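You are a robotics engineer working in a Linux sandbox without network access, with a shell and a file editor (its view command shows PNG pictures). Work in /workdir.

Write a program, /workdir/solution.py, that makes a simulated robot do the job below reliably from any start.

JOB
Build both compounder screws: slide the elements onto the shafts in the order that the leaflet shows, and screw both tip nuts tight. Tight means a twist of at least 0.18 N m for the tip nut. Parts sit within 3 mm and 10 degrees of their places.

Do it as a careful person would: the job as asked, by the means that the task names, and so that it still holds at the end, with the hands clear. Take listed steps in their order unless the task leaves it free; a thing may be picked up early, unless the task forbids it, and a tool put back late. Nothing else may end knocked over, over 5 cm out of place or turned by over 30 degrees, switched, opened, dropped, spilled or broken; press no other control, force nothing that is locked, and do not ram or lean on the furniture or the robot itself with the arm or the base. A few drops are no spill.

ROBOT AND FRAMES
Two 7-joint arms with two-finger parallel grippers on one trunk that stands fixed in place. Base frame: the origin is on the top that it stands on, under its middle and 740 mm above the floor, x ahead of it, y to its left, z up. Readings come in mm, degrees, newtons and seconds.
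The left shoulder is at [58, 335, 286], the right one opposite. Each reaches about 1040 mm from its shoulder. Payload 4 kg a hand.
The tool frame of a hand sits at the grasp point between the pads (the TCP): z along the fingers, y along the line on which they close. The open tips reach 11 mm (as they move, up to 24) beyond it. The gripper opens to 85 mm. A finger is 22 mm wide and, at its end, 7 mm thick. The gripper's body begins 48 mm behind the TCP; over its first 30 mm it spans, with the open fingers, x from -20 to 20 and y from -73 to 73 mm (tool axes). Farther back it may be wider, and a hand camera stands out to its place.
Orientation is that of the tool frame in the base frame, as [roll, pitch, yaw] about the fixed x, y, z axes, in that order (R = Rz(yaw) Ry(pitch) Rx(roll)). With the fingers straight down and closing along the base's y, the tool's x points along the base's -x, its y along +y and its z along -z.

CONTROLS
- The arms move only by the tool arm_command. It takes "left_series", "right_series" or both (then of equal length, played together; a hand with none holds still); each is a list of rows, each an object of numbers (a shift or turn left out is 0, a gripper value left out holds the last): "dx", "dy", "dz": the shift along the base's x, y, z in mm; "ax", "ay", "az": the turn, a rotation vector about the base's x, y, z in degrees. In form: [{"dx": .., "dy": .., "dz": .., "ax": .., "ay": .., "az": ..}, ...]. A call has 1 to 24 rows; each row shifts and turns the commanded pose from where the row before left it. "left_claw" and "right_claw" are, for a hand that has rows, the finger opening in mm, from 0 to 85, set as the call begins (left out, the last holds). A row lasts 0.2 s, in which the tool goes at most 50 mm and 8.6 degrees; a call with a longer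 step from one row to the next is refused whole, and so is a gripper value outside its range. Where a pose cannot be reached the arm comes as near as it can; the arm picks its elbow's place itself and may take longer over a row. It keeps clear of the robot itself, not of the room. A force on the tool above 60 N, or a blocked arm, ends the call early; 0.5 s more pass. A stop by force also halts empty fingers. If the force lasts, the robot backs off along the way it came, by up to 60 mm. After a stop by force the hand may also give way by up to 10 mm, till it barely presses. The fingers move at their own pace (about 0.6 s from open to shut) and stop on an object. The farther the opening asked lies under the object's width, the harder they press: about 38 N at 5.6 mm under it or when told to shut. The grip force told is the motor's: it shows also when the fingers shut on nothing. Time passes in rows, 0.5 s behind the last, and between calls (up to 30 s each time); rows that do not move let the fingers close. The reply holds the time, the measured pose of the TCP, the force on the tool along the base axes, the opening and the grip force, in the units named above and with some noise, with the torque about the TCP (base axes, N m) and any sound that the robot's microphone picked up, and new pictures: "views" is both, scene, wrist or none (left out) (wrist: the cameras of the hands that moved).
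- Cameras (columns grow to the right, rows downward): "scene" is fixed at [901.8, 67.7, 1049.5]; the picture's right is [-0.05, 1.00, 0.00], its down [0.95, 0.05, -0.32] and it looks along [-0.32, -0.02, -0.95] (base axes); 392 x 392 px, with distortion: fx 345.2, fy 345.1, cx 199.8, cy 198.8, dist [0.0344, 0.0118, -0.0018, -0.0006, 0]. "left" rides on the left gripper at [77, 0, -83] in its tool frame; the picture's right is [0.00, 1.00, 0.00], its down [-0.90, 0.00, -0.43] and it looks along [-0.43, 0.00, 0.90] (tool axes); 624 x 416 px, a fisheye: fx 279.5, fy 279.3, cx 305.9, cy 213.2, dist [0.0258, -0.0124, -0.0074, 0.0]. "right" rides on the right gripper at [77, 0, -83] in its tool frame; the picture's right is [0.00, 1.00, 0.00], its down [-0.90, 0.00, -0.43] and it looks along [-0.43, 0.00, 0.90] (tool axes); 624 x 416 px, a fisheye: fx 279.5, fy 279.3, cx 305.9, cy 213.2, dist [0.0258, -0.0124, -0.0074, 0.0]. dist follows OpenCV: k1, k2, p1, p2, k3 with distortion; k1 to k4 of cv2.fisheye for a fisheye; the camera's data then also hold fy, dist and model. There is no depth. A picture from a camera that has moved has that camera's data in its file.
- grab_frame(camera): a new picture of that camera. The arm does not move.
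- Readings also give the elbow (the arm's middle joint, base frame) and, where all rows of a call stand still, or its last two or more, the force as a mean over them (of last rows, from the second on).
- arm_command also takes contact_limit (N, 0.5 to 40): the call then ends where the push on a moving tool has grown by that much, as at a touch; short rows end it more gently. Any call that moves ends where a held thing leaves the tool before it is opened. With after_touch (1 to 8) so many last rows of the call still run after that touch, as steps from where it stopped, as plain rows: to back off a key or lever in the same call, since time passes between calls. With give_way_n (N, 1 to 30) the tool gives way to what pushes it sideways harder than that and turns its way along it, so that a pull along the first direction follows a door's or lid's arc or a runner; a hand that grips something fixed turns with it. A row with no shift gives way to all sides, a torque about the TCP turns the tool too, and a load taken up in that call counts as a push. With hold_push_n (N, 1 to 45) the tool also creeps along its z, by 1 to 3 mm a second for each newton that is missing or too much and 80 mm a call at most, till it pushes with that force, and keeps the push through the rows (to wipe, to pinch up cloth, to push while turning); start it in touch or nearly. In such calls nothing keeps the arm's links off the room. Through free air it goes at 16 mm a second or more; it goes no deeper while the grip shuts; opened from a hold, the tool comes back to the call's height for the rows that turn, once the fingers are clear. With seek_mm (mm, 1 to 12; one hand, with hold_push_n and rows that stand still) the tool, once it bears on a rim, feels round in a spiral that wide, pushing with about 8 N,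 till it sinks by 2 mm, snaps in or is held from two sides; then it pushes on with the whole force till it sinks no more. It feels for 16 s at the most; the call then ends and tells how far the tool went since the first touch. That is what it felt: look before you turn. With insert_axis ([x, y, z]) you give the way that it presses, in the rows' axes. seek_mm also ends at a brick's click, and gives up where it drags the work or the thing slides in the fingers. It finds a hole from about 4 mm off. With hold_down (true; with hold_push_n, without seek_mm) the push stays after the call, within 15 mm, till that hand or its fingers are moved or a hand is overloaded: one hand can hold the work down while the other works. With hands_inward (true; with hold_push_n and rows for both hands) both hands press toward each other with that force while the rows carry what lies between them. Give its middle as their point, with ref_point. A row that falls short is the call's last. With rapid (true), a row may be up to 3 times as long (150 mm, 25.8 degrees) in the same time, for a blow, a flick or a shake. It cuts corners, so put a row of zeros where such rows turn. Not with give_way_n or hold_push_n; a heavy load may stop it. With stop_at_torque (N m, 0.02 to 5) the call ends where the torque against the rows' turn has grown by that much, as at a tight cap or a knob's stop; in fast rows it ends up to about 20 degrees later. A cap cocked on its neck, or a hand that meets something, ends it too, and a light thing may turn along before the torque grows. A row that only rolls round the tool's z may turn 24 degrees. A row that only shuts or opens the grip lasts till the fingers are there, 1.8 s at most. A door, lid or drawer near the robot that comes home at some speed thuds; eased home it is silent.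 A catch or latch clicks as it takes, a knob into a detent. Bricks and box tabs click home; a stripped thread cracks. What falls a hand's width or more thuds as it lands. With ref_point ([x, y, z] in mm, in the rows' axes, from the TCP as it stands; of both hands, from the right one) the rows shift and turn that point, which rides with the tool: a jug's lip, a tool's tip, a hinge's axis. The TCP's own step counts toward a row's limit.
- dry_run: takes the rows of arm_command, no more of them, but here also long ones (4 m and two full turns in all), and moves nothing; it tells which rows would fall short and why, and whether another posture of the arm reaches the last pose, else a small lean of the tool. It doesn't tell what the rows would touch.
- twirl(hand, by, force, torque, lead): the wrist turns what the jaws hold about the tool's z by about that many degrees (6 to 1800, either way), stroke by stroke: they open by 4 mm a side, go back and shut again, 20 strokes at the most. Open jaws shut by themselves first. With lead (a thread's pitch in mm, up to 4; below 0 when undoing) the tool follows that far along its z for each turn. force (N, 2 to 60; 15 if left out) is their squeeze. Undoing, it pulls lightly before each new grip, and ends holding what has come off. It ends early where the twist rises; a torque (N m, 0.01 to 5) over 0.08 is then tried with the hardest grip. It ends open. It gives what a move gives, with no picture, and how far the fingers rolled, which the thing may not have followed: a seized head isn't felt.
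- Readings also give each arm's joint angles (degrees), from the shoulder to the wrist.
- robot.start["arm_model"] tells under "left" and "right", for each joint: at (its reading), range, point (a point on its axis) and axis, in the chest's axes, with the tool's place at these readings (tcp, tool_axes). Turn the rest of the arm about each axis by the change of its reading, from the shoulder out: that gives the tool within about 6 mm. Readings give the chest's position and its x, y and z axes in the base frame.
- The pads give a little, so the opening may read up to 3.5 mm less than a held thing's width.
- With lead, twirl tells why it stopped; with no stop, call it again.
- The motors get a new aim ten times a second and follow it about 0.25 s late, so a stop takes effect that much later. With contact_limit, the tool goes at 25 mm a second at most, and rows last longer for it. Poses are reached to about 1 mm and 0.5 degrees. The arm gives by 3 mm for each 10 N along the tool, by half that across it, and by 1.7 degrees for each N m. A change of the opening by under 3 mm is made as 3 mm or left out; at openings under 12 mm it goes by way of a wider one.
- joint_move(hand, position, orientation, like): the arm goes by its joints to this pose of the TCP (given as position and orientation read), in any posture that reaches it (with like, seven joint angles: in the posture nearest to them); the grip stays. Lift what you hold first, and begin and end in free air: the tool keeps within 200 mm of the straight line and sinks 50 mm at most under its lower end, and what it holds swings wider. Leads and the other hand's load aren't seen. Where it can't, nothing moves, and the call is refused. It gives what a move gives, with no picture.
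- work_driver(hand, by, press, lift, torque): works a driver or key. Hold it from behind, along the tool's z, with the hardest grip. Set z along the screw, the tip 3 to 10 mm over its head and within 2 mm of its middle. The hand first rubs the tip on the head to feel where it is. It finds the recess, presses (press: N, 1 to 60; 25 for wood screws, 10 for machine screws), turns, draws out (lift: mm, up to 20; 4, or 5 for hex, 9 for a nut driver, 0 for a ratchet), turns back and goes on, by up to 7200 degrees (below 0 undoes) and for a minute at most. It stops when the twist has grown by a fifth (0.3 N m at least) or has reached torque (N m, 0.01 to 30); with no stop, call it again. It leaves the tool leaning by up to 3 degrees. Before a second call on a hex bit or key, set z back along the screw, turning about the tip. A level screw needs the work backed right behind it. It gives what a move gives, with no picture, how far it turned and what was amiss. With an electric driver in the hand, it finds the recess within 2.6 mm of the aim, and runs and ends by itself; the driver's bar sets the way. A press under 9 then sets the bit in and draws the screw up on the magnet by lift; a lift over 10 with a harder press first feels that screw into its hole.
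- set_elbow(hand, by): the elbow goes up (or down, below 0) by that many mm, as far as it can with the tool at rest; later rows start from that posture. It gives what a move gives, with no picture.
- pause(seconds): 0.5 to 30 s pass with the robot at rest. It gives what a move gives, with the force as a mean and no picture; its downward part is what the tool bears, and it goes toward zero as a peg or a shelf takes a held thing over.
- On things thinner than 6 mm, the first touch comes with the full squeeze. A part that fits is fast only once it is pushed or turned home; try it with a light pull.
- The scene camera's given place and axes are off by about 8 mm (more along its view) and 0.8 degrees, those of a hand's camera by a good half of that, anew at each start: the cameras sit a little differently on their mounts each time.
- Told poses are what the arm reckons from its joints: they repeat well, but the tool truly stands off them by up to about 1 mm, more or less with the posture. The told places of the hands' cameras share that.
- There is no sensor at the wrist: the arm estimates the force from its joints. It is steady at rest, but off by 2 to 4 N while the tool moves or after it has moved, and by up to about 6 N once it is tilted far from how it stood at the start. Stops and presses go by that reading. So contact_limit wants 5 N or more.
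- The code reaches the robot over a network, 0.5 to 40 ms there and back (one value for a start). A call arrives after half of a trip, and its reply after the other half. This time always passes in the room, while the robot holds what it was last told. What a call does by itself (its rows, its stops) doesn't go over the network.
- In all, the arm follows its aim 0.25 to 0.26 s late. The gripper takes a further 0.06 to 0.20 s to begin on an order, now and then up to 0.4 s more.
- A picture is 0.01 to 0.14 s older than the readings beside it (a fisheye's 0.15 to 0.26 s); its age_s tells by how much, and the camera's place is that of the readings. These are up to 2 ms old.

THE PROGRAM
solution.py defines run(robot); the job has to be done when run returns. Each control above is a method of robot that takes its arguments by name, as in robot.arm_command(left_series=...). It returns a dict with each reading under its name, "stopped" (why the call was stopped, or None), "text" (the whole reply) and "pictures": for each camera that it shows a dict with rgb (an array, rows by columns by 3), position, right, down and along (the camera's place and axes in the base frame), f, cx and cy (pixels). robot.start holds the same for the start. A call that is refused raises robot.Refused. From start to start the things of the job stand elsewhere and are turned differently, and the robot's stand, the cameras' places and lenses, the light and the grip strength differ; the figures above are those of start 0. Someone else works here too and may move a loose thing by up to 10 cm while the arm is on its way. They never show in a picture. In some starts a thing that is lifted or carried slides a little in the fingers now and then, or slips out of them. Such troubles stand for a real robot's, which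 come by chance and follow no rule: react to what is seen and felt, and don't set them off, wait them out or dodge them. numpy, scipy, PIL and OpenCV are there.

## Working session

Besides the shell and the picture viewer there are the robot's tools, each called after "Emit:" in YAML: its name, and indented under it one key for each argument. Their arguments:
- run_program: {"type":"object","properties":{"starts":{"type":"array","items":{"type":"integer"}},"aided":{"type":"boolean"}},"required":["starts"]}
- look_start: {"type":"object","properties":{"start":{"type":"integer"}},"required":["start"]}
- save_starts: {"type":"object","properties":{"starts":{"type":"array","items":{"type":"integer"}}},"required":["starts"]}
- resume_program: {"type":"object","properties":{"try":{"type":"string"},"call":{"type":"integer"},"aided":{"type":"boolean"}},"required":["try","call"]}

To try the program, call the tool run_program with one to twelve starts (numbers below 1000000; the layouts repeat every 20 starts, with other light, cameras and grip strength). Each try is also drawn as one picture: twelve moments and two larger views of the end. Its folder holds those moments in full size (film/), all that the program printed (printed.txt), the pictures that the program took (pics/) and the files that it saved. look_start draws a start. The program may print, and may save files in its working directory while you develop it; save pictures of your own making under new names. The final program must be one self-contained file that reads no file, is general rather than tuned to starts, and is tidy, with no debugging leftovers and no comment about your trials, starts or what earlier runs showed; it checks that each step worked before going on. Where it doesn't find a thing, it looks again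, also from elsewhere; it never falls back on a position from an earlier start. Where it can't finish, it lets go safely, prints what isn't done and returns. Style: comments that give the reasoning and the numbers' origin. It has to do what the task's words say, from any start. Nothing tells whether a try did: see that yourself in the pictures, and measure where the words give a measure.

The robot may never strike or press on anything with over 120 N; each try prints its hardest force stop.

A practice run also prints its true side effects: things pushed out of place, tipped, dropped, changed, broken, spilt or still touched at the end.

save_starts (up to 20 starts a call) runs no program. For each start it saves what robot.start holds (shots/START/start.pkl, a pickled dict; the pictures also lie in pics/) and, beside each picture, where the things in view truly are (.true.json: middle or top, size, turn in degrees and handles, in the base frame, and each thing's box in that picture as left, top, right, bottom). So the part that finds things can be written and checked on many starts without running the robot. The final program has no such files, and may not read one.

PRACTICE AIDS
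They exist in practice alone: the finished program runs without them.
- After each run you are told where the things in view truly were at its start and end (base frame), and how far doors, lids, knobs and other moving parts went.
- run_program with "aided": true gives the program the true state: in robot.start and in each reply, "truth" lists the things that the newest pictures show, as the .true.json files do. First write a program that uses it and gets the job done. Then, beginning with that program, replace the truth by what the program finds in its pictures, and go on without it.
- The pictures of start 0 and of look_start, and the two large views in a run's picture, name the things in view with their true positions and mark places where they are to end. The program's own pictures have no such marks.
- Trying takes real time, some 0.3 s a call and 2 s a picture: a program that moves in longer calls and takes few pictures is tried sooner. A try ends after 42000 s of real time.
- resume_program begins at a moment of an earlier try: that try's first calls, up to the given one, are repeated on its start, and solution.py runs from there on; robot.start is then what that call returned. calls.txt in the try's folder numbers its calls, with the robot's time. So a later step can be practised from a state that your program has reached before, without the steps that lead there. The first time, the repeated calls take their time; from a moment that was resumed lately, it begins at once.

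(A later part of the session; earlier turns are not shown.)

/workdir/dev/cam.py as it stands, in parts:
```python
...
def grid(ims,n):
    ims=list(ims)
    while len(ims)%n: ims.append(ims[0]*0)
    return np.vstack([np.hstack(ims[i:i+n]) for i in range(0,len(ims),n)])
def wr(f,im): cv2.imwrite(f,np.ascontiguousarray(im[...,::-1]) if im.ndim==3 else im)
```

```bash
cd /workdir && cat src/30_arm.py
```

```text
# ---------------------------------------------------------------- the bench and the arms

@dataclass(eq=False)
class Part:
    kind: str
    foot: np.ndarray                # middle of its underside
    turn: float = 0.0               # azimuth of the bore's long axis, or of its own axis if lying
    lying: bool = False
    failures: int = 0
    clutter: np.ndarray = field(default_factory=lambda: np.zeros((0, 3)))


class Bench:
    """What is known of the things on the bench, and how far a point is from them."""

    def __init__(self):
        self.stand = None           # x, y, azimuth of the plate's length
        self.leaflet = None         # x, y of its bottom edge's middle, azimuth that it faces
        self.trays = []             # x, y, azimuth of the length
        self.parts = []             # the loose ones
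        self.arms = []

    def shaft(self, index, height=0.0):
        along = heading(self.stand[2]) * SHAFT_OFFSET * (2 * index - 1)
        return np.array([*self.stand[:2], height]) + along

    def distance(self, points, ignore=None):
        """To the nearest thing; ignore is a part or a shaft's index that the hand is to meet."""
        # Upright cylinders (x, y, radius, top): the trunk's post and the shoulders' columns first.
        posts = [(0, 0, 55, 700)] + [(*arm.shoulder[:2], 55, arm.shoulder[2]) for arm in self.arms]
        posts += [(*p.foot[:2], 23, p.foot[2] + 35) if p.lying
                  else (*p.foot[:2], WIDTH[p.kind] / 2, p.foot[2] + HEIGHT[p.kind])
                  for p in self.parts if p is not ignore]
        for index in range(2 if self.stand is not None else 0):
            posts.append((*self.shaft(index)[:2], 62, PLATE[2]))
            if index != ignore:
                posts.append((*self.shaft(index)[:2], 18, STUD_FOOT + HEIGHT["nut"]))
        x, y, radius, top = np.array(posts, float).T
        aside = np.hypot(points[..., :1] - x, points[..., 1:2] - y) - radius
        nearest = np.hypot(np.maximum(aside, 0), np.maximum(points[..., 2:] - top, 0)).min(-1)
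        return np.minimum(nearest, self.leaflet_distance(points))

    def beyond_rim(self, points):
        """How far points lie outside the middle of the nearest tray's rim; below 0 inside."""
        beyond = np.full(points.shape[:-1], np.inf)
        for x, y, turn in self.trays:
            offset = abs((points - [x, y, 0]) @ heading(np.array([turn, turn + 90])).T)
            beyond = np.minimum(beyond, (offset - (np.array(TRAY[:2]) - TRAY_WALL) / 2).max(-1))
        return beyond

    def rim_distance(self, points):
        return np.hypot(np.maximum(abs(self.beyond_rim(points)) - TRAY_WALL / 2, 0),
                        np.maximum(points[..., 2] - TRAY[2], 0))

    def leaflet_distance(self, points):
        if self.leaflet is None:
            return np.full(points.shape[:-1], np.inf)
        offset = points - [*self.leaflet[:2], 0]
        across = heading(self.leaflet[2] + 90)
        slope = UP * LEAFLET[2] - heading(self.leaflet[2]) * LEAFLET_LEAN
        u = np.clip(offset @ across, -LEAFLET[0] / 2, LEAFLET[0] / 2)
        v = np.clip(offset @ slope / (slope @ slope), 0, 1)
        # 8 mm stand for the error of the leaflet's place.
        return np.linalg.norm(offset - u[..., None] * across - v[..., None] * slope, axis=-1) - 8


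def hand_spheres(opening, loaded):
    """Spheres (x, y, z, radius; tool frame) round the hand. The first nine may go near the bench."""
    half = opening / 2
    low = [(x, s * (half + out), z, r) for s in (-1, 1)
           for x, out, z, r in ((-6, 3.5, 15, 7), (6, 3.5, 15, 7), (-5, 6, 0, 9), (5, 6, 0, 9))]
    low.append((0, 0, 12, 26) if loaded else low[0])
    links = [(0, s * y, z, r) for s in (-1, 1)
             for y, z, r in ((half + 10, -18, 14), (half + 20, -40, 20), (46, -66, 27))]
    cameras = [(86, 0, -95, 30), (55, 0, -175, 48)]
    wrist = [(0, 0, -72, 25)] + [(0, 0, -z, 48) for z in range(110, 320, 50)]
    return np.array(low + links + cameras + wrist, float)


class Arm:
    """One arm: its readings, its kinematics, and moves that keep clear of the bench's things."""

    LINK_RADIUS = 62.0              # the links are about 50 mm in radius; the rest is margin
    ROW_SHIFT, ROW_TURN = 40.0, 8.0  # a little under the limits of a row

    def __init__(self, robot, bench, side):
        self.robot, self.bench, self.side = robot, bench, side
        self.reply = robot.start
        self.model = {k: np.array(v) for k, v in robot.start["arm_model"][side].items()}
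        self.chest = np.array(robot.start["chest position"])
        point = self.model["point"]
        self.shoulder = self.chest + [*point[0, :2], point[1, 2]]
        ends = np.vstack([point[1::2], self.model["tcp"]])
        self.upper, self.fore, self.reach = np.linalg.norm(np.diff(ends, axis=0), axis=1)
        self.aim = self.measured()  # rows count from the commanded pose, which no reading gives
        self.mount = np.zeros(6)    # the camera's offset from its told place: shift, turn (tool frame)
        self.held = None
        self.random = np.random.default_rng(0)

    # Readings

    def read(self, name):
        return np.array(self.reply[f"{self.side}_{name}"], float)

    def measured(self):
        axes = Rotation.from_euler("xyz", self.read("orientation"), degrees=True).as_matrix()
        return self.read("position"), axes

    @property
    def pose(self):
        position, axes = self.aim
        azimuth = np.degrees(np.arctan2(axes[0, 1], -axes[1, 1]))
        return np.array([*position, azimuth, np.degrees(np.arctan2(axes[2, 0], -axes[2, 2]))])

    @property
    def opening(self):
        return float(self.read("gripper_width"))

    def call(self, control, **arguments):
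        reply = getattr(self.robot, control)(**arguments)
        for arm in self.bench.arms:
            arm.reply = reply
        return reply

    # Kinematics

    def chain(self, joints):
        """TCP, tool axes, and each joint's point and axis at these joint angles."""
        turn, shift, points, axes = np.eye(3), self.chest, [], []
        for point, axis, angle in zip(self.model["point"], unit(self.model["axis"]),
                                      joints - self.model["at"]):
            points.append(turn @ point + shift)
            axes.append(turn @ axis)
            turn = turn @ turn_matrix(axis * angle)
            shift = points[-1] - turn @ point
        return (turn @ self.model["tcp"] + shift, turn @ self.model["tool_axes"].T,
                np.array(points), np.array(axes))

    def predict(self, poses):
        """Elbows, wrists and degrees to spare along rows: the arm moves its joints the least."""
        joints, elbows, wrists, spare = self.read("joint angles"), [], [], []
        for pose in poses:
            for _ in range(3):
                tcp, turn, points, axes = self.chain(joints)
                error = np.r_[(pose[:3] - tcp) / 1000,
                              Rotation.from_matrix(tool_axes(pose) @ turn.T).as_rotvec()]
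                rates = np.hstack([np.cross(axes, tcp - points) / 1000, axes])
                step = rates @ np.linalg.solve(rates.T @ rates + 1e-4 * np.eye(6), error)
                joints = joints + np.degrees(step)
            elbows.append(points[3])
            wrists.append(points[5])
            low, high = self.model["range"].T
            spare.append(np.minimum(joints - low, high - joints).min())
        return np.array(elbows), np.array(wrists), np.array(spare)

    def posture(self, poses):
        """Elbows, wrists and degrees to spare at these poses, with the elbow straight up."""
        axes = tool_axes(poses)
        wrist = poses[:, :3] - self.reach * axes[..., 2]
        span = np.linalg.norm(wrist - self.shoulder, axis=1)
        line = unit(wrist - self.shoulder)
        hinge = unit(np.cross(UP, line))
        cosine = (span ** 2 - self.upper ** 2 - self.fore ** 2) / (2 * self.upper * self.fore)
        bend = np.degrees(np.arccos(np.clip(cosine, -1, 1)))
        along = np.minimum((span ** 2 + self.upper ** 2 - self.fore ** 2) / (2 * span), self.upper)
        rise = np.sqrt(self.upper ** 2 - along ** 2)
        elbow = self.shoulder + line * along[:, None] + np.cross(line, hinge) * rise[:, None]
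        forearm = unit(wrist - elbow)
        pivot = unit(np.cross(forearm, axes[..., 2]))
        swing, nod, roll = (np.degrees(np.arccos(np.clip((a * b).sum(1), -1, 1))) for a, b in
                            ((pivot, hinge), (forearm, axes[..., 2]), (pivot, -axes[..., 1])))
        # Besides the joints' ends, a straight elbow and a straight wrist are shunned: both are singular.
        end = self.model["range"][:, 1]
        spare = np.min([bend - 15, end[3] - 4 - bend, 140 - swing, nod - 15, end[5] - 5 - nod,
                        end[6] - 12 - roll], axis=0)
        return elbow, wrist, spare

    def link_points(self, elbow, wrist):
        """Points along the upper arm and the forearm."""
        share = np.linspace(0, 1, 9)[:, None]
        upper = self.shoulder + share[2:] * (elbow - self.shoulder)[:, None]
        return np.concatenate([upper, elbow[:, None] + share[2::2] * (wrist - elbow)[:, None]], 1)

    def clearance(self, poses, elbow, wrist, opening, loaded, ignore=None):
        """The least gap at each pose between this arm and the things, the bench or the other arm."""
        spheres = hand_spheres(opening, loaded)
        hand = poses[:, None, :3] + np.einsum("nij,kj->nki", tool_axes(poses), spheres[:, :3])
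        links = self.link_points(elbow, wrist)
        other = next(arm for arm in self.bench.arms if arm is not self)
        tcp, _, joints, _ = other.chain(other.read("joint angles"))
        body = np.vstack([other.link_points(joints[None, 3], joints[None, 5])[0, ::2],
                          np.linspace(joints[5], tcp, 5)])
        mine = np.concatenate([hand[:, -8:], links[:, ::2], poses[:, None, :3]], 1)
        apart = np.linalg.norm(mine[:, :, None] - body, axis=-1).min((1, 2))
        return np.min([(self.bench.distance(hand, ignore) - spheres[:, 3]).min(1),
                       (hand[:, 9:, 2] - spheres[9:, 3]).min(1),
                       self.bench.leaflet_distance(links).min(1) - self.LINK_RADIUS,
                       apart - 160], axis=0)     # two hands' half widths, cameras included

    def strain(self, poses, opening, loaded=False, ignore=None):
        """A cost that grows near joint ends and obstacles; infinite where a pose can't be taken."""
        elbow, wrist, spare = self.posture(poses)
        cost = np.full(len(poses), np.inf)
        able = spare > 0
        gap = self.clearance(poses[able], elbow[able], wrist[able], opening, loaded, ignore)
        cost[able] = np.where(gap > 2, np.exp(-spare[able] / 12) + 2 * np.exp(-gap / 8), np.inf)
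        return cost

    # Moves

    def steps(self, corners, shift=ROW_SHIFT):
        """Poses, one a row, along straight legs through the corners."""
        poses = []
        for a, b in zip(corners, corners[1:]):
            count = max(np.linalg.norm(b[:3] - a[:3]) / shift,
                        np.linalg.norm(b[3:] - a[3:]) / self.ROW_TURN, 1)
            poses += list(np.linspace(a, b, int(np.ceil(count)) + 1)[1:])
        return np.array(poses)

    def route(self, goal, opening, ignore):
        """Corners of a free way to the goal: straight if it can be, else over random corners."""
        def margins(poses):
            elbow, wrist, spare = self.posture(poses)
            if spare.min() < -15:
                return np.array([spare.min(), 0.0])
            gap = self.clearance(poses, elbow, wrist, opening, self.held is not None, ignore)
            return np.array([spare.min(), gap.min()])

        start = self.pose
        # A way can't keep more room than its own ends have.
        needed = np.minimum([0, 15], margins(np.array([start, goal])) - 1)
        turn = wrap(goal[3] - start[3])
        ways = []
        for attempt in range(1500):
            end = np.array(goal, float)
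            end[3] = start[3] + turn - (attempt % 2) * np.copysign(360, turn)
            corners = [start, end]
            if attempt > 1:
                spread = min(attempt / 300, 1.5)
                shares = np.sort(self.random.uniform(-0.3, 1.3, (2, 1)).clip(0, 1), axis=0)
                via = start + shares * (end - start)
                via += self.random.normal(size=(2, 5)) * [90, 90, 0, 25, 12] * spread
                via[:, 2] += self.random.uniform(0, 1, 2) * np.maximum(370 - via[:, 2], 0)
                via[:, 4] = via[:, 4].clip(-20, 65)
                corners = [start, *via, end]
            if (margins(self.steps(corners, shift=15)) >= needed).all():
                ways.append(corners)
                if attempt == 0 or len(ways) == 8:
                    break
        if not ways:
            raise Setback(f"the {self.side} arm finds no free way")
        return min(ways, key=lambda corners: len(self.steps(corners)))

    def play(self, poses, **options):
        """Sends poses as rows, and returns whether they ran to their end."""
        position, axes = self.aim
        rows = []
        for pose in poses:
            turn = Rotation.from_matrix(tool_axes(pose) @ axes.T).as_rotvec(degrees=True)
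            values = np.r_[pose[:3] - position, turn].round(4).tolist()
            rows.append(dict(zip(("dx", "dy", "dz", "ax", "ay", "az"), values)))
            position, axes = np.array(pose[:3]), tool_axes(pose)
        reply = self.call("arm_command", **{f"{self.side}_series": rows}, **options)
        # The tool wanders by about 0.5 mm round its aim, so a reading corrects the aim in part only;
        # after a stop or a row that fell short, the aim is where the tool got.
        at, turned = self.measured()
        ended = not reply["stopped"] and np.linalg.norm(at - position) < 4
        slip = Rotation.from_matrix(turned @ axes.T).as_rotvec(degrees=True)
        ended = ended and np.linalg.norm(slip) < 2.5
        gain = 0.15 if ended else 1.0
        self.aim = position + gain * (at - position), turn_matrix(gain * slip) @ axes
        return ended

    def lift_elbow(self):
        self.call("set_elbow", hand=self.side, by=300)
        self.aim = self.measured()

    def travel(self, goal, opening=None, ignore=None):
        """Goes to a pose through free air, raising the elbow wherever the rows would let it sag."""
        options = {} if opening is None else {f"{self.side}_claw": float(opening)}
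        widest = max(self.opening, opening or 0)
        for _ in range(3):
            poses = self.steps(self.route(goal, widest, ignore))
            ended = True
            while len(poses) and ended:
                count = self.safe_rows(poses[:24], widest, ignore)
                if count < min(len(poses), 4):
                    self.lift_elbow()
                    count = max(self.safe_rows(poses[:24], widest, ignore), 2)
                ended = self.play(poses[:count], **options)
                poses = poses[count:]
            sag = self.posture(self.pose[None])[0][0, 2] - self.read("elbow")[2]
            if sag > 14:
                self.lift_elbow()
            if ended:
                return
            if self.reply["stopped"]:
                break
        raise Setback(f"the {self.side} arm did not get there: {self.reply['stopped'] or 'out of reach'}")

    def safe_rows(self, poses, opening, ignore):
        """How many of these rows keep nearly the room that was planned with the elbow up."""
        loaded = self.held is not None
        elbow, wrist, spare = self.predict(poses)
        gap = self.clearance(poses, elbow, wrist, opening, loaded, ignore)
        high, wrist, _ = self.posture(poses)
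        planned = self.clearance(poses, high, wrist, opening, loaded, ignore)
        good = (gap > np.minimum(planned - 4, 20)) & (spare > 4) & (elbow[:, 2] > high[:, 2] - 70)
        return int(np.cumprod(good).sum())

    def line(self, goal, speed=120.0, **options):
        """Goes straight to a pose nearby at speed (mm/s); returns whether it got there."""
        start, goal = self.pose, np.array(goal, float)
        goal[3] = start[3] + wrap(goal[3] - start[3])
        poses = self.steps([start, goal], shift=speed * 0.2)
        return all(self.play(poses[i:i + 24], **options) for i in range(0, len(poses), 24))

    def grip(self, opening):
        self.call("arm_command", **{f"{self.side}_series": [{"dx": 0}],
                                    f"{self.side}_claw": float(opening)})
        return self.opening

    def look(self):
        """A picture from the hand, once it has settled: pictures lag the readings by up to 0.26 s."""
        reply = self.call("arm_command", **{f"{self.side}_series": [{"dx": 0}]}, views="wrist")
        return View(reply["pictures"][self.side], self.measured(), self.mount)

    def vantages(self, target, distance, slant=(0, 30), count=1):
        """Up to count easy, unlike poses that show the target from so far and so many degrees aslant."""
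        azimuth, side = self.random.uniform(0, 360, (2, 1500))
        tilt = self.random.uniform(0, 50, 1500)
        angle = np.radians(self.random.uniform(*slant, 1500))[:, None]
        back = heading(side) * np.sin(angle) + UP * np.cos(angle)
        poses = pose_with(CAMERA_PLACE, target + back * distance, azimuth, tilt)
        # The free middle of the picture lies 12 degrees from the tool's z, toward the fingers.
        sight = np.einsum("nij,ni->nj", tool_axes(poses), -back) @ [-0.21, 0, 0.98]
        poses = poses[(sight > np.cos(np.radians(18))) & (poses[:, 2] > 70)]
        cost = self.strain(poses, self.opening, self.held is not None)
        now = self.pose
        cost += np.linalg.norm(poses[:, :3] - now[:3], axis=1) / 1500
        cost += (abs(wrap(poses[:, 3] - now[3])) + abs(poses[:, 4] - now[4])) / 400
        chosen = []
        while len(chosen) < count and np.isfinite(cost).any():
            best = poses[np.argmin(cost)]
            chosen.append(best)
            cost += 2 * np.exp(-(wrap(poses[:, 3] - best[3]) / 45) ** 2)
        return chosen
```

```bash
cd /workdir && cat dev/aided.py && cat dev/cam.py
```

```text
import pickle
LOG = []
class View:
    def __init__(s, pic, tool, mount): s.pic = dict(pic); s.tool = tool

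def grasp_point(tilt, lift=3.5):
    t = np.radians(np.asarray(tilt, float)); c, s = np.cos(t), np.sin(t)
    inset = np.maximum(2, FINGER_HALF - np.degrees(t) / 4.5)
    x = -FINGER_HALF + inset * c - lift * s
    z = FINGER_TIP + inset * s + lift * c
    return np.stack([x, 0 * x, z], -1)

def look_pose(target, az, tilt, foot, above):
    slant = np.radians(np.minimum(tilt, 25.0) if above > 0 else np.maximum(tilt - 15.0, 0))
    at = pose_with(foot, target + UP * abs(above), az, tilt)
    cam = at[..., :3] + tool_axes(at) @ CAMERA_PLACE - target
    at[..., :3] += heading(az) * (cam[..., 2] * np.tan(slant) - (cam * heading(az)).sum(-1))[..., None]
    return at

_call = Arm.call
def call(self, control, **k):
    r = _call(self, control, **k)
    ex = {k: v for k, v in r.items() if not k.startswith(('left_', 'right_', 'chest', 'time', 'text', 'pic', 'truth', 'stopped', 'arm_m', 'hardest')) and 'allow' not in k and (control != 'set_elbow' or 'reach' not in k)}
    if ex or (r['stopped'] and 'as was asked' not in r['stopped']): print('NOTE', r['time_s'], control, r['stopped'], ex)
    return r
Arm.call = call
def run(robot):
    try: go(robot)
    finally:
        pickle.dump(LOG, open('log.pkl', 'wb')); print('\n' * 3 + ' ' * 2500)

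def go(robot):
    bench = Bench(); L, R = bench.arms = [Arm(robot, bench, s) for s in ('left', 'right')]
    KIND = {'lon': 'long', 'sho': 'short', 'kne': 'kneading', 'too': 'toothed', 'tip': 'nut'}
    seenkeys = set()
    def rec(pic, cam, tag, arm, truth, **k):
        p = dict(pic); p.update(cam=cam, tag=tag, truth=truth, tool=arm.measured() if arm else None, width=arm.opening if arm else None, **k); LOG.append(p)
    def look(arm, tag, **k):
        v = arm.look(); rec(v.pic, arm.side, tag, arm, arm.reply['truth'], **k)
    def say(arm, tag):
        r = arm.reply
        ex = {k: v for k, v in r.items() if not k.startswith(('left_', 'right_', 'chest', 'time', 'text', 'pic', 'truth', 'stopped', 'arm_m')) and 'allow' not in k}
        print(f"{r['time_s']:.0f} {arm.side[0]} {tag}", arm.pose.round(1).tolist(), 'F', arm.read('contact_force').tolist(), 'w', arm.opening, arm.read('finger_force'), (r['stopped'] or '')[:90], ex or '')
    def near(p):
        return min([t for t in L.reply['truth'] if t['name'][:3] in KIND], key=lambda t: np.linalg.norm(np.array(t['centre']) - p))
    def sync():
        for t in L.reply['truth']:
            if 'stand' in t['name']: bench.stand = np.array([*t['centre'][:2], t['yaw']])
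            if 'leaf' in t['name']: bench.leaflet = np.array([*(np.array(t['centre']) + heading(t['yaw'] - 90.) * 96)[:2], t['yaw'] - 90])
    def scene(tag):
        r = robot.grab_frame(camera='scene'); rec(r['pictures']['scene'], 'scene', tag, None, r['truth'])
    for c in ('scene', 'left', 'right'): rec(robot.start['pictures'][c], c, 'start', {'left': L, 'right': R}.get(c), robot.start['truth'])
    sync()
    bench.parts = [Part(KIND[t['name'][:3]], np.array([*t['centre'][:2], t['foot_top_z'][0]]), t['yaw']) for t in robot.start['truth'] if t['name'][:3] in KIND]
    park = lambda a: np.array([450, np.sign(a.shoulder[1]) * 540, 350, np.sign(a.shoulder[1]) * 30, 0.])
    for a in (L, R):
        a.line(raised(a.pose, 360 - a.pose[2]))
    for a in (L, R):
        a.travel(park(a)); look(a, 'park'); sync()
    scene('park')
    if bench.leaflet is None:
        for a in (L, R):
            a.travel(np.array([430, np.sign(a.shoulder[1]) * 150, 350, 0, 0.])); look(a, 'park'); sync(); a.travel(park(a))
    print('leaflet', bench.leaflet, len(bench.parts))
    side = lambda p: L if np.cross(heading(bench.leaflet[2]), p.foot - [*bench.stand[:2], 0])[2] > 0 else R
    for a in (L, R):
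        c = np.mean([p.foot for p in bench.parts if side(p) is a], axis=0)
        V = a.vantages(c, 270, count=4); V.sort(key=lambda p: wrap(p[3]))
        for v in V: a.travel(v); look(a, 'survey'); say(a, 'survey')
        if a is L: a.travel(park(a))
    active = R
    AZ, TILT, HI = [g.ravel() for g in np.meshgrid(np.arange(0., 360, 10), [0., 10, 20, 30, 40, 50], [0, 1])]
    seat = COLLAR_TOP
    for kind in ORDER + ('nut',):
        todo = [0, 1]; H = HEIGHT[kind]; W = WIDTH[kind]; tries = 0
        while todo and tries < 5:
            tries += 1
            best = (np.inf,)
            for part in [p for p in bench.parts if p.kind == kind]:
                a = side(part)
                if a is not active:
                    if any(side(p) is active for p in bench.parts if p.kind == kind): continue
                    active.travel(park(active)); active = a
                lift = np.where(HI, 14.5 - part.foot[2], 3.5); g = grasp_point(TILT, lift)
                c = a.strain(pose_with(g, part.foot, AZ, TILT), W + 12, ignore=part) + a.strain(look_pose(part.foot + UP * H, AZ, TILT, g, 40), W + 12) + TILT / 60
                for t in L.reply['truth']:
                    if 'tray' in t['name']: TRAYS[t['name']] = t
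                bench.trays = [(*t['centre'][:2], t['yaw']) for t in TRAYS.values()]
                P = np.array([(x, sg * y, FINGER_TIP - z) for x, z in ((-11, 12), (-11, 6), (-11, 0), (-5.5, 0), (0, 0), (5.5, 0), (11, 0)) for sg in (-1, 1) for y in np.linspace(W / 2, W / 2 + 14, 6)])
                G = pose_with(g, part.foot, AZ, TILT)
                d = bench.rim_distance(G[:, None, :3] + np.einsum('nij,kj->nki', tool_axes(G), P)).min(1)
                c = c + np.where(d > 1.5, np.exp(-d / 2), np.inf) + 6 * np.exp(-(min(H, 30 if kind != 'nut' else 14) - lift) / 4)
                for i in todo:
                    for k in ((0, 180) if kind != 'nut' else (0, 90, 180, 270)):
                        az = AZ + bench.stand[2] - part.turn + k
                        cc = c + a.strain(look_pose(bench.shaft(i, STUD_TOP), az, TILT, g, -25), W, True) + a.strain(pose_with(g, bench.shaft(i, 200), az, TILT), W, True, i) + a.strain(pose_with(g, bench.shaft(i, max(seat, 110)), az, TILT), W + 12, False, i)
                        j = np.argmin(cc)
                        if cc[j] < best[0]: best = (cc[j], part, a, i, AZ[j], TILT[j], k, g[j])
            if not np.isfinite(best[0]): print('NO PLAN', kind); break
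            cost, part, a, i, az, tilt, k, g = best
            print('PLAN', kind, round(cost, 2), part.foot, a.side, i, az, tilt, k)
            try:
                a.travel(look_pose(part.foot + UP * H, az, tilt, g, 40), W + 12); look(a, 'look', kind=kind, foot=part.foot.copy())
                a.travel(pose_with(g, part.foot + UP * (H + 12), az, tilt), ignore=part); look(a, 'hover', kind=kind, foot=part.foot.copy())
                t = min([t for t in a.reply['truth'] if KIND.get(t['name'][:3]) == kind], key=lambda t: np.linalg.norm(t['centre'] - part.foot))
                f = np.array([*t['centre'][:2], t['foot_top_z'][0]])
                if np.linalg.norm(f - part.foot) > 3:
                    print('MOVED', part.foot, t); part.foot, part.turn = f, t['yaw']; a.line(raised(a.pose, 30)); continue
                a.line(pose_with(g, part.foot, az, tilt), 25, contact_limit=8); say(a, 'down')
                a.grip(0); say(a, 'grip'); look(a, 'grip', kind=kind, foot=part.foot.copy())
                if abs(a.opening - W + .4) > 1.2: a.grip(W + 12); a.line(raised(a.pose, 70)); continue
                bench.parts.remove(part); a.held = part
                def inhand():
                    p, M = a.measured(); t = near(p); return (M.T @ (t['centre'] - p)).round(1).tolist(), round(float(wrap(t['yaw'] - a.pose[3]))), t['tilt']
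                print('  inhand', inhand())
                p, M = a.measured(); foot = M.T @ (part.foot - p); foot[1] = 0
                a.line(raised(a.pose, 50)); print('  inhand', inhand()); sync()
                az2 = az + bench.stand[2] - part.turn + k
                a.travel(look_pose(bench.shaft(i, STUD_TOP), az2, tilt, foot, -25)); look(a, 'stand', kind=kind, shaft=i, seat=seat, hold=foot); print('  inhand', inhand()); sync()
                a.travel(pose_with(foot, bench.shaft(i, STUD_TOP + 10), az2, tilt), ignore=i); look(a, 'over', kind=kind, shaft=i, seat=seat, hold=foot); sync(); print('  inhand', inhand())
                if a.opening < W - 3:
                    say(a, 'LOST'); scene('lost'); print([(t['name'][:5], t['centre'], t['tilt']) for t in a.reply['truth'] if KIND.get(t['name'][:3]) == kind]); a.held = None; a.grip(50); a.line(raised(a.pose, 30)); todo.remove(i); continue
                t = near(a.pose[:3]); p, M = a.measured(); foot = M.T @ (np.array(t['centre']) - UP * H / 2 - p)
                if kind != 'nut': az2 = a.pose[3] + wrap(bench.stand[2] - t['yaw'], 180)
                at = lambda z, d=0: pose_with(foot, bench.shaft(i, z) + d, az2, tilt)
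                for d in [np.zeros(3)] + [heading(float(x)) * 1.3 for x in range(0, 360, 60)]:
                    a.line(at(STUD_TOP + 3, d), 40)
                    a.line(at(STUD_TOP - (9 if kind != 'nut' else 7), d), 7, contact_limit=6)
                    z = a.pose[2] - at(0)[2]; say(a, 'thread z=%.1f' % z)
                    if z < STUD_TOP - 2.5: break
                if kind != 'nut':
                    low = max(seat + 1, STUD_TOP - (foot[2] - PALM) / np.cos(np.radians(tilt)) + 4 * np.tan(np.radians(tilt)) + 5)
                    for _ in range(3):
                        ok = a.line(raised(a.pose, low - z), 20, contact_limit=10)
                        z = a.pose[2] - at(0)[2]; say(a, 'slide z=%.1f' % z)
                        if ok: break
                    look(a, 'on', kind=kind, shaft=i, seat=seat)
                    a.grip(W + 12); say(a, 'open')
                else:
                    look(a, 'on', kind=kind, shaft=i, seat=seat)
                    if tilt == 0 and len(todo) == 2:
                        for _ in range(3):
                            a.call('twirl', hand=a.side, by=1800, force=20, torque=0.28, lead=1.25); a.aim = a.measured(); say(a, 'twirl'); print(near(a.pose[:3]))
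                            if a.reply['stopped']: break
                        a.grip(0); m = []
                        for _ in range(8):
                            p = a.pose; p[3] -= 4; a.line(p); m.append(a.read('moment')[2])
                        print('twist', m, near(a.pose[:3]))
                    a.grip(W + 12)
                a.held = None
                a.line(raised(a.pose, 235 - a.pose[2]))
                V = a.vantages(bench.shaft(i, seat + H), max(180, 345 - seat - H), slant=(22, 35))
                a.travel(V[0]); look(a, 'check', kind=kind, shaft=i, seat=seat)
                t = near(bench.shaft(i, seat + H / 2)); print('  RESULT', t['name'], (t['centre'] - bench.shaft(i, seat + H / 2)).round(1), bench.stand, a.reply['time_s'])
                todo.remove(i)
            except Setback as e:
                say(a, 'SETBACK ' + str(e)); look(a, 'setback'); scene('setback'); print([(t['name'][:5], t['centre'], t['tilt']) for t in a.reply['truth']]); a.held = None
                a.grip(50); todo.remove(i)
        seat += H
    active.travel(park(active)); scene('end'); say(active, 'end')
TRAYS = {}
import numpy as np, cv2
def axes(p): return np.array([p['right'],p['down'],p['along']],float)
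def project(p,X):
    c=(np.asarray(X,float)-p['position'])@axes(p).T
    k=p['dist']
    if p['model']=='fisheye':
        r=np.hypot(c[...,0],c[...,1])+1e-9; t=np.arctan2(r,c[...,2])
        d=t*(1+k[0]*t**2+k[1]*t**4+k[2]*t**6+k[3]*t**8)/r
        x,y=c[...,0]*d,c[...,1]*d
    else:
        a,b=c[...,0]/c[...,2],c[...,1]/c[...,2]; r2=a*a+b*b
        d=1+k[0]*r2+k[1]*r2**2+k[4]*r2**3
        x=a*d+2*k[2]*a*b+k[3]*(r2+2*a*a); y=b*d+k[2]*(r2+2*b*b)+2*k[3]*a*b
    return np.stack([p['f']*x+p['cx'],p['fy']*y+p['cy']],-1)
def plane(p,o,u,v,w,h,s):
    a,b=np.meshgrid(np.arange(-w/2,w/2,s),np.arange(-h/2,h/2,s))
    X=np.array(o)+a[...,None]*np.array(u)+b[...,None]*np.array(v)
    m=project(p,X).astype(np.float32)
    return cv2.remap(p['rgb'],m[...,0],m[...,1],cv2.INTER_CUBIC)
def grid(ims,n):
    ims=list(ims)
    while len(ims)%n: ims.append(ims[0]*0)
    return np.vstack([np.hstack(ims[i:i+n]) for i in range(0,len(ims),n)])
def wr(f,im): cv2.imwrite(f,np.ascontiguousarray(im[...,::-1]) if im.ndim==3 else im)
```

```bash
cd /workdir && python -c "
import pickle,numpy as np
np.set_printoptions(precision=2,suppress=True,linewidth=150)
s=pickle.load(open('shots/0/start.pkl','rb'))
print([k for k in s])
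for side in ('left','right'):
    m=s['arm_model'][side]
    for k,v in m.items(): print(k,np.array(v))
for i in range(20):
    s=pickle.load(open(f'shots/{i}/start.pkl','rb'))
    print(i,s['left_position'],s['left_joint angles'],s['right_position'],s['right_joint angles'],s['chest position'])
"; cat tab.py plot.py; ls v
```

```text
['stopped', 'text', 'time_s', 'left_position', 'left_orientation', 'left_contact_force', 'left_moment', 'left_gripper_width', 'left_finger_force', 'left_joint angles', 'left_elbow', 'right_position', 'right_orientation', 'right_contact_force', 'right_moment', 'right_gripper_width', 'right_finger_force', 'right_joint angles', 'right_elbow', 'chest position', 'chest axes', 'pictures', 'arm_model']
at [-26.57  25.71 -54.62  87.8   21.2   77.52 150.  ]
range [[-175.  175.]
 [-126.  126.]
 [-175.  175.]
 [   2.  145.]
 [-175.  175.]
 [-117.  117.]
 [-175.  175.]]
point [[  60.   330.  -128.3]
 [  57.6  334.8    0. ]
 [ 136.4  381.3  189.6]
 [ 215.4  416.7  381.4]
 [ 389.1  309.6  338.6]
 [ 478.6  257.8  315.6]
 [ 478.4  257.5  148.2]]
axis [[ 0.    0.   -1.  ]
 [-0.45  0.89  0.  ]
 [ 0.39  0.19  0.9 ]
 [ 0.4   0.85 -0.35]
 [ 0.85 -0.49 -0.22]
 [ 0.5   0.87 -0.  ]
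 [-0.   -0.   -1.  ]]
slides [False False False False False False False]
tcp [478.3 257.5   6.1]
tool_axes [[-1. -0.  0.]
 [-0.  1. -0.]
 [-0. -0. -1.]]
at [-43.11  38.05 -76.47  84.85  36.94  85.71 146.91]
range [[-175.  175.]
 [-126.  126.]
 [-175.  175.]
 [   2.  145.]
 [-175.  175.]
 [-117.  117.]
 [-175.  175.]]
point [[  60.  -330.  -128.3]
 [  56.3 -333.9    0. ]
 [ 146.6 -427.2  165.7]
 [ 238.8 -511.4  335.2]
 [ 410.5 -393.7  323.8]
 [ 499.  -335.9  316.1]
 [ 499.1 -335.6  148.6]]
axis [[ 0.    0.    1.  ]
 [ 0.68  0.73  0.  ]
 [-0.45  0.42 -0.79]
 [-0.4   0.69  0.6 ]
 [-0.84 -0.54  0.07]
 [-0.55  0.84 -0.  ]
 [-0.   -0.    1.  ]]
slides [False False False False False False False]
tcp [ 499.4 -335.5    6.6]
tool_axes [[-1.  0. -0.]
 [ 0.  1.  0.]
 [ 0.  0. -1.]]
0 [478.2, 257.6, 292.0] [-26.6, 25.7, -54.6, 87.8, 21.2, 77.5, 150.0] [499.4, -335.5, 292.3] [-43.1, 38.1, -76.5, 84.8, 36.9, 85.7, 146.9] [0.1, 0.0, 285.9]
1 [400.0, 226.9, 333.8] [-20.5, 9.9, -44.1, 93.7, 7.0, 79.2, 155.5] [443.0, -125.9, 267.7] [3.7, 22.9, -34.9, 89.8, 13.6, 71.5, 139.1] [0.1, 0.1, 285.7]
2 [505.6, 400.0, 286.2] [11.1, 21.7, 29.7, 85.7, -11.0, 75.5, -160.5] [449.7, -95.2, 253.0] [11.6, 25.5, -28.9, 87.4, 12.7, 70.4, 137.5] [-0.1, -0.0, 285.8]
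3 [500.4, 209.5, 264.8] [-17.4, 31.3, -52.9, 85.3, 25.2, 75.9, 142.5] [498.4, -335.6, 264.5] [-39.2, 32.6, -62.4, 88.7, 29.4, 76.7, 153.6] [-0.1, 0.2, 285.9]
4 [430.5, 331.9, 347.8] [123.5, -43.2, 73.0, 91.7, 41.7, 100.4, 132.8] [443.1, -124.1, 321.0] [3.3, 21.1, -36.3, 82.2, 12.5, 80.7, 140.2] [0.1, -0.0, 285.9]
5 [538.8, 70.5, 282.3] [15.4, 36.1, -25.7, 63.7, 14.9, 83.2, 141.5] [464.6, -421.3, 352.0] [32.3, 21.3, 66.4, 83.5, -19.5, 87.7, -146.6] [-0.1, -0.1, 285.7]
6 [445.7, 311.0, 294.6] [-48.6, 35.7, -85.9, 93.9, 35.8, 84.3, 139.7] [453.0, -79.2, 292.4] [15.2, 24.8, -26.7, 80.4, 11.1, 77.3, 137.9] [0.1, 0.1, 285.9]
7 [395.2, 235.4, 316.7] [131.5, -35.0, 79.1, 100.0, 34.3, 87.8, 123.8] [437.2, -143.9, 288.2] [-4.0, 21.8, -43.0, 89.3, 15.3, 74.9, 139.1] [-0.0, 0.1, 286.0]
8 [459.5, 290.3, 304.0] [133.0, -45.9, 80.3, 93.2, 45.2, 94.6, 127.9] [367.6, -78.4, 324.5] [27.0, 13.1, -15.5, 88.9, 3.6, 78.5, 137.2] [0.1, -0.2, 285.7]
9 [442.0, 316.2, 330.5] [-48.1, 24.6, -73.8, 89.4, 23.7, 83.9, 153.1] [368.6, -71.6, 339.9] [27.3, 13.4, -16.3, 85.7, 3.9, 81.3, 136.3] [-0.0, -0.1, 285.9]
10 [510.3, 364.4, 300.5] [36.8, 30.3, 67.9, 84.4, -28.1, 84.0, -148.7] [446.8, -108.2, 251.5] [8.6, 24.7, -31.0, 89.5, 13.3, 69.5, 138.0] [-0.1, 0.1, 285.7]
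11 [360.5, 286.0, 333.6] [110.5, -27.8, 71.2, 103.8, 26.4, 86.2, 136.7] [499.1, -335.2, 244.9] [32.7, 25.7, 49.4, 93.7, -20.5, 70.0, -159.0] [0.1, 0.0, 285.8]
12 [546.6, 345.6, 260.8] [30.5, 33.2, 55.2, 82.2, -27.3, 78.7, -154.4] [449.2, -97.9, 288.1] [11.0, 23.7, -29.5, 83.4, 11.8, 76.0, 138.7] [-0.0, 0.0, 285.9]
13 [413.8, 198.9, 356.4] [-32.3, 26.7, -81.5, 86.1, 26.4, 89.8, 131.9] [427.7, -168.7, 292.5] [-9.8, 19.4, -45.4, 92.0, 14.2, 74.6, 142.1] [0.1, -0.0, 285.8]
14 [386.0, 251.1, 335.1] [122.8, -26.4, 81.1, 99.2, 26.2, 85.6, 135.1] [439.5, -134.7, 350.1] [0.8, 19.7, -38.4, 78.9, 12.1, 85.5, 141.5] [0.1, -0.2, 285.7]
15 [442.5, 316.0, 324.3] [126.3, -42.6, 78.2, 93.4, 41.7, 95.3, 132.6] [376.3, -13.4, 290.4] [43.2, 20.1, -2.4, 84.9, 0.9, 75.0, 134.2] [0.0, -0.1, 285.7]
16 [441.4, 316.1, 263.1] [-48.8, 33.2, -79.6, 99.0, 33.9, 76.7, 142.7] [374.3, -42.2, 316.3] [36.7, 16.6, -7.6, 85.2, 2.2, 78.3, 135.4] [0.1, -0.0, 285.8]
17 [476.2, 259.6, 323.3] [-16.0, 19.2, -35.8, 84.1, 11.1, 80.3, 159.9] [365.9, -85.9, 333.5] [24.7, 12.3, -17.4, 88.4, 3.7, 80.1, 137.8] [-0.1, -0.0, 285.9]
18 [545.8, 342.2, 288.2] [26.9, 29.7, 47.8, 78.6, -21.9, 81.2, -159.6] [368.0, -77.5, 357.9] [27.7, 12.4, -14.8, 83.4, 3.2, 84.6, 137.6] [-0.2, 0.1, 285.9]
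19 [487.7, 425.5, 359.7] [23.9, 22.2, 56.4, 77.7, -18.4, 89.5, -149.4] [446.3, -110.7, 282.0] [6.5, 23.5, -33.8, 85.9, 13.3, 74.7, 138.3] [0.1, -0.0, 285.8]
import json,pickle,numpy as np,collections
for s in range(20):
    d=pickle.load(open(f'shots/{s}/start.pkl','rb'))
    th={}
    for c in ('scene','left','right'):
        for t in json.load(open(f'shots/{s}/pics/000_{c}.true.json'))['things']:
            th[(t['name'],tuple(t['centre']))]=t
    st=[t for t in th.values() if 'stand' in t['name']][0]
    lf=([t for t in th.values() if 'leaflet' in t['name']]+[dict(centre=0,yaw=0)])[0]
    print(s,len(th),'stand',st['centre'],st['yaw'],'leaf',lf['centre'],lf['yaw'],'L',d['left_position'],'R',d['right_position'],'cam',d['pictures']['scene']['position'],d['pictures']['scene']['f'])
    for t in th.values():
        if t['name'][:3] not in('lon','sho','kne','too','tip','scr','com') or t['tilt']: print('   ',t)
import json,pickle,numpy as np,cv2
ims=[]
for s in range(20):
    d=pickle.load(open(f'shots/{s}/start.pkl','rb'))
    th={}
    for c in ('scene','left','right'):
        for t in json.load(open(f'shots/{s}/pics/000_{c}.true.json'))['things']:
            th[(t['name'],tuple(t['centre']))]=t
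    im=np.full((320,400,3),255,np.uint8)
    P=lambda p:(int(200+p[1]/4),int(40+p[0]/4))
    for t in th.values():
        n=t['name'];c=np.array(t['centre'][:2])
        if 'stand' in n or 'leaf' in n:
            a=np.radians(t['yaw']);u=np.array([np.cos(a),np.sin(a)]);v=np.array([-u[1],u[0]])
            pts=[P(c+u*i*t['size'][0]/2+v*j*t['size'][1]/2) for i,j in((1,1),(1,-1),(-1,-1),(-1,1))]
            cv2.polylines(im,[np.array(pts)],True,(128,128,0),1)
            cv2.line(im,P(c),P(c+u*60),(0,0,255))
        else:
            col={'lon':(180,180,180),'sho':(50,50,50),'kne':(0,180,230),'too':(255,50,0),'tip':(255,0,255)}.get(n[:3],(0,255,0))
            cv2.circle(im,P(c),4,col,-1)
    for p in((58,335),(58,-335),(0,0)): cv2.circle(im,P(p),12,(0,0,0),1)
    for h in('left','right'): cv2.drawMarker(im,P(d[h+'_position']),(0,0,255))
    cv2.putText(im,str(s),(5,20),0,0.7,(0,0,0))
    cv2.rectangle(im,(0,0),(399,319),(0,0,0))
    ims.append(im)
cv2.imwrite('v/lay.png',np.vstack([np.hstack(ims[i:i+5]) for i in range(0,20,5)]))
a.png
b.png
c.png
lay.png
sc0.png
sc12.png
sc18.png
sc6.png
```

View /workdir/start0/pics/000_scene.png

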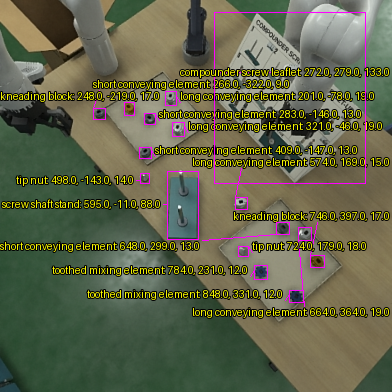

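View /workdir/v/lay.png

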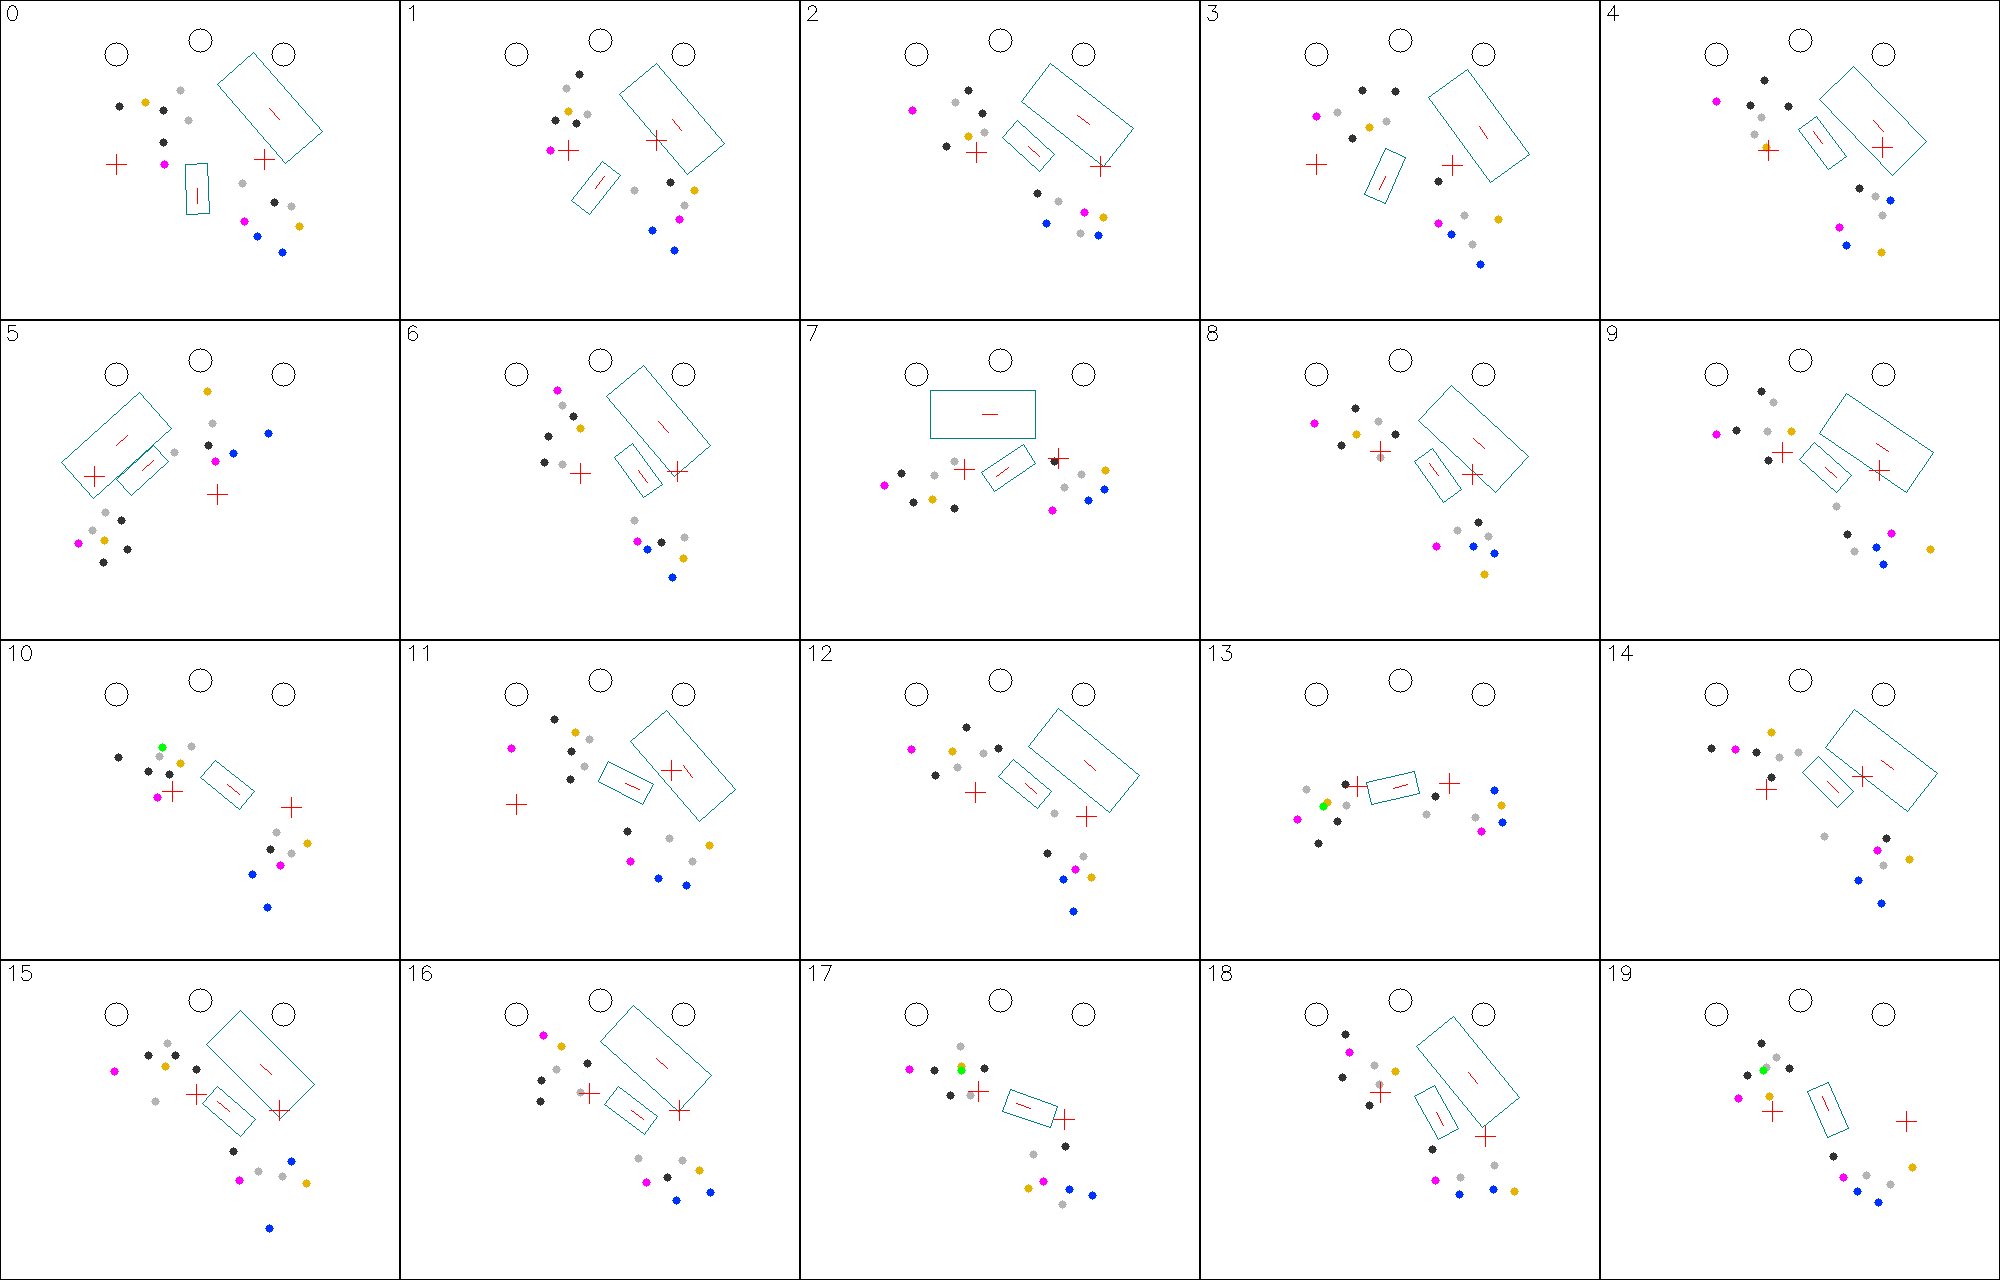

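```bash
cd /workdir && python -c "
import pickle,numpy as np,sys,cv2
sys.path.insert(0,'dev')
from cam import *
ims=[pickle.load(open(f'shots/{i}/start.pkl','rb'))['pictures']['scene']['rgb'] for i in range(20)]
wr('v/a.png',grid(ims,5))
"
```

```text
(no output)
```

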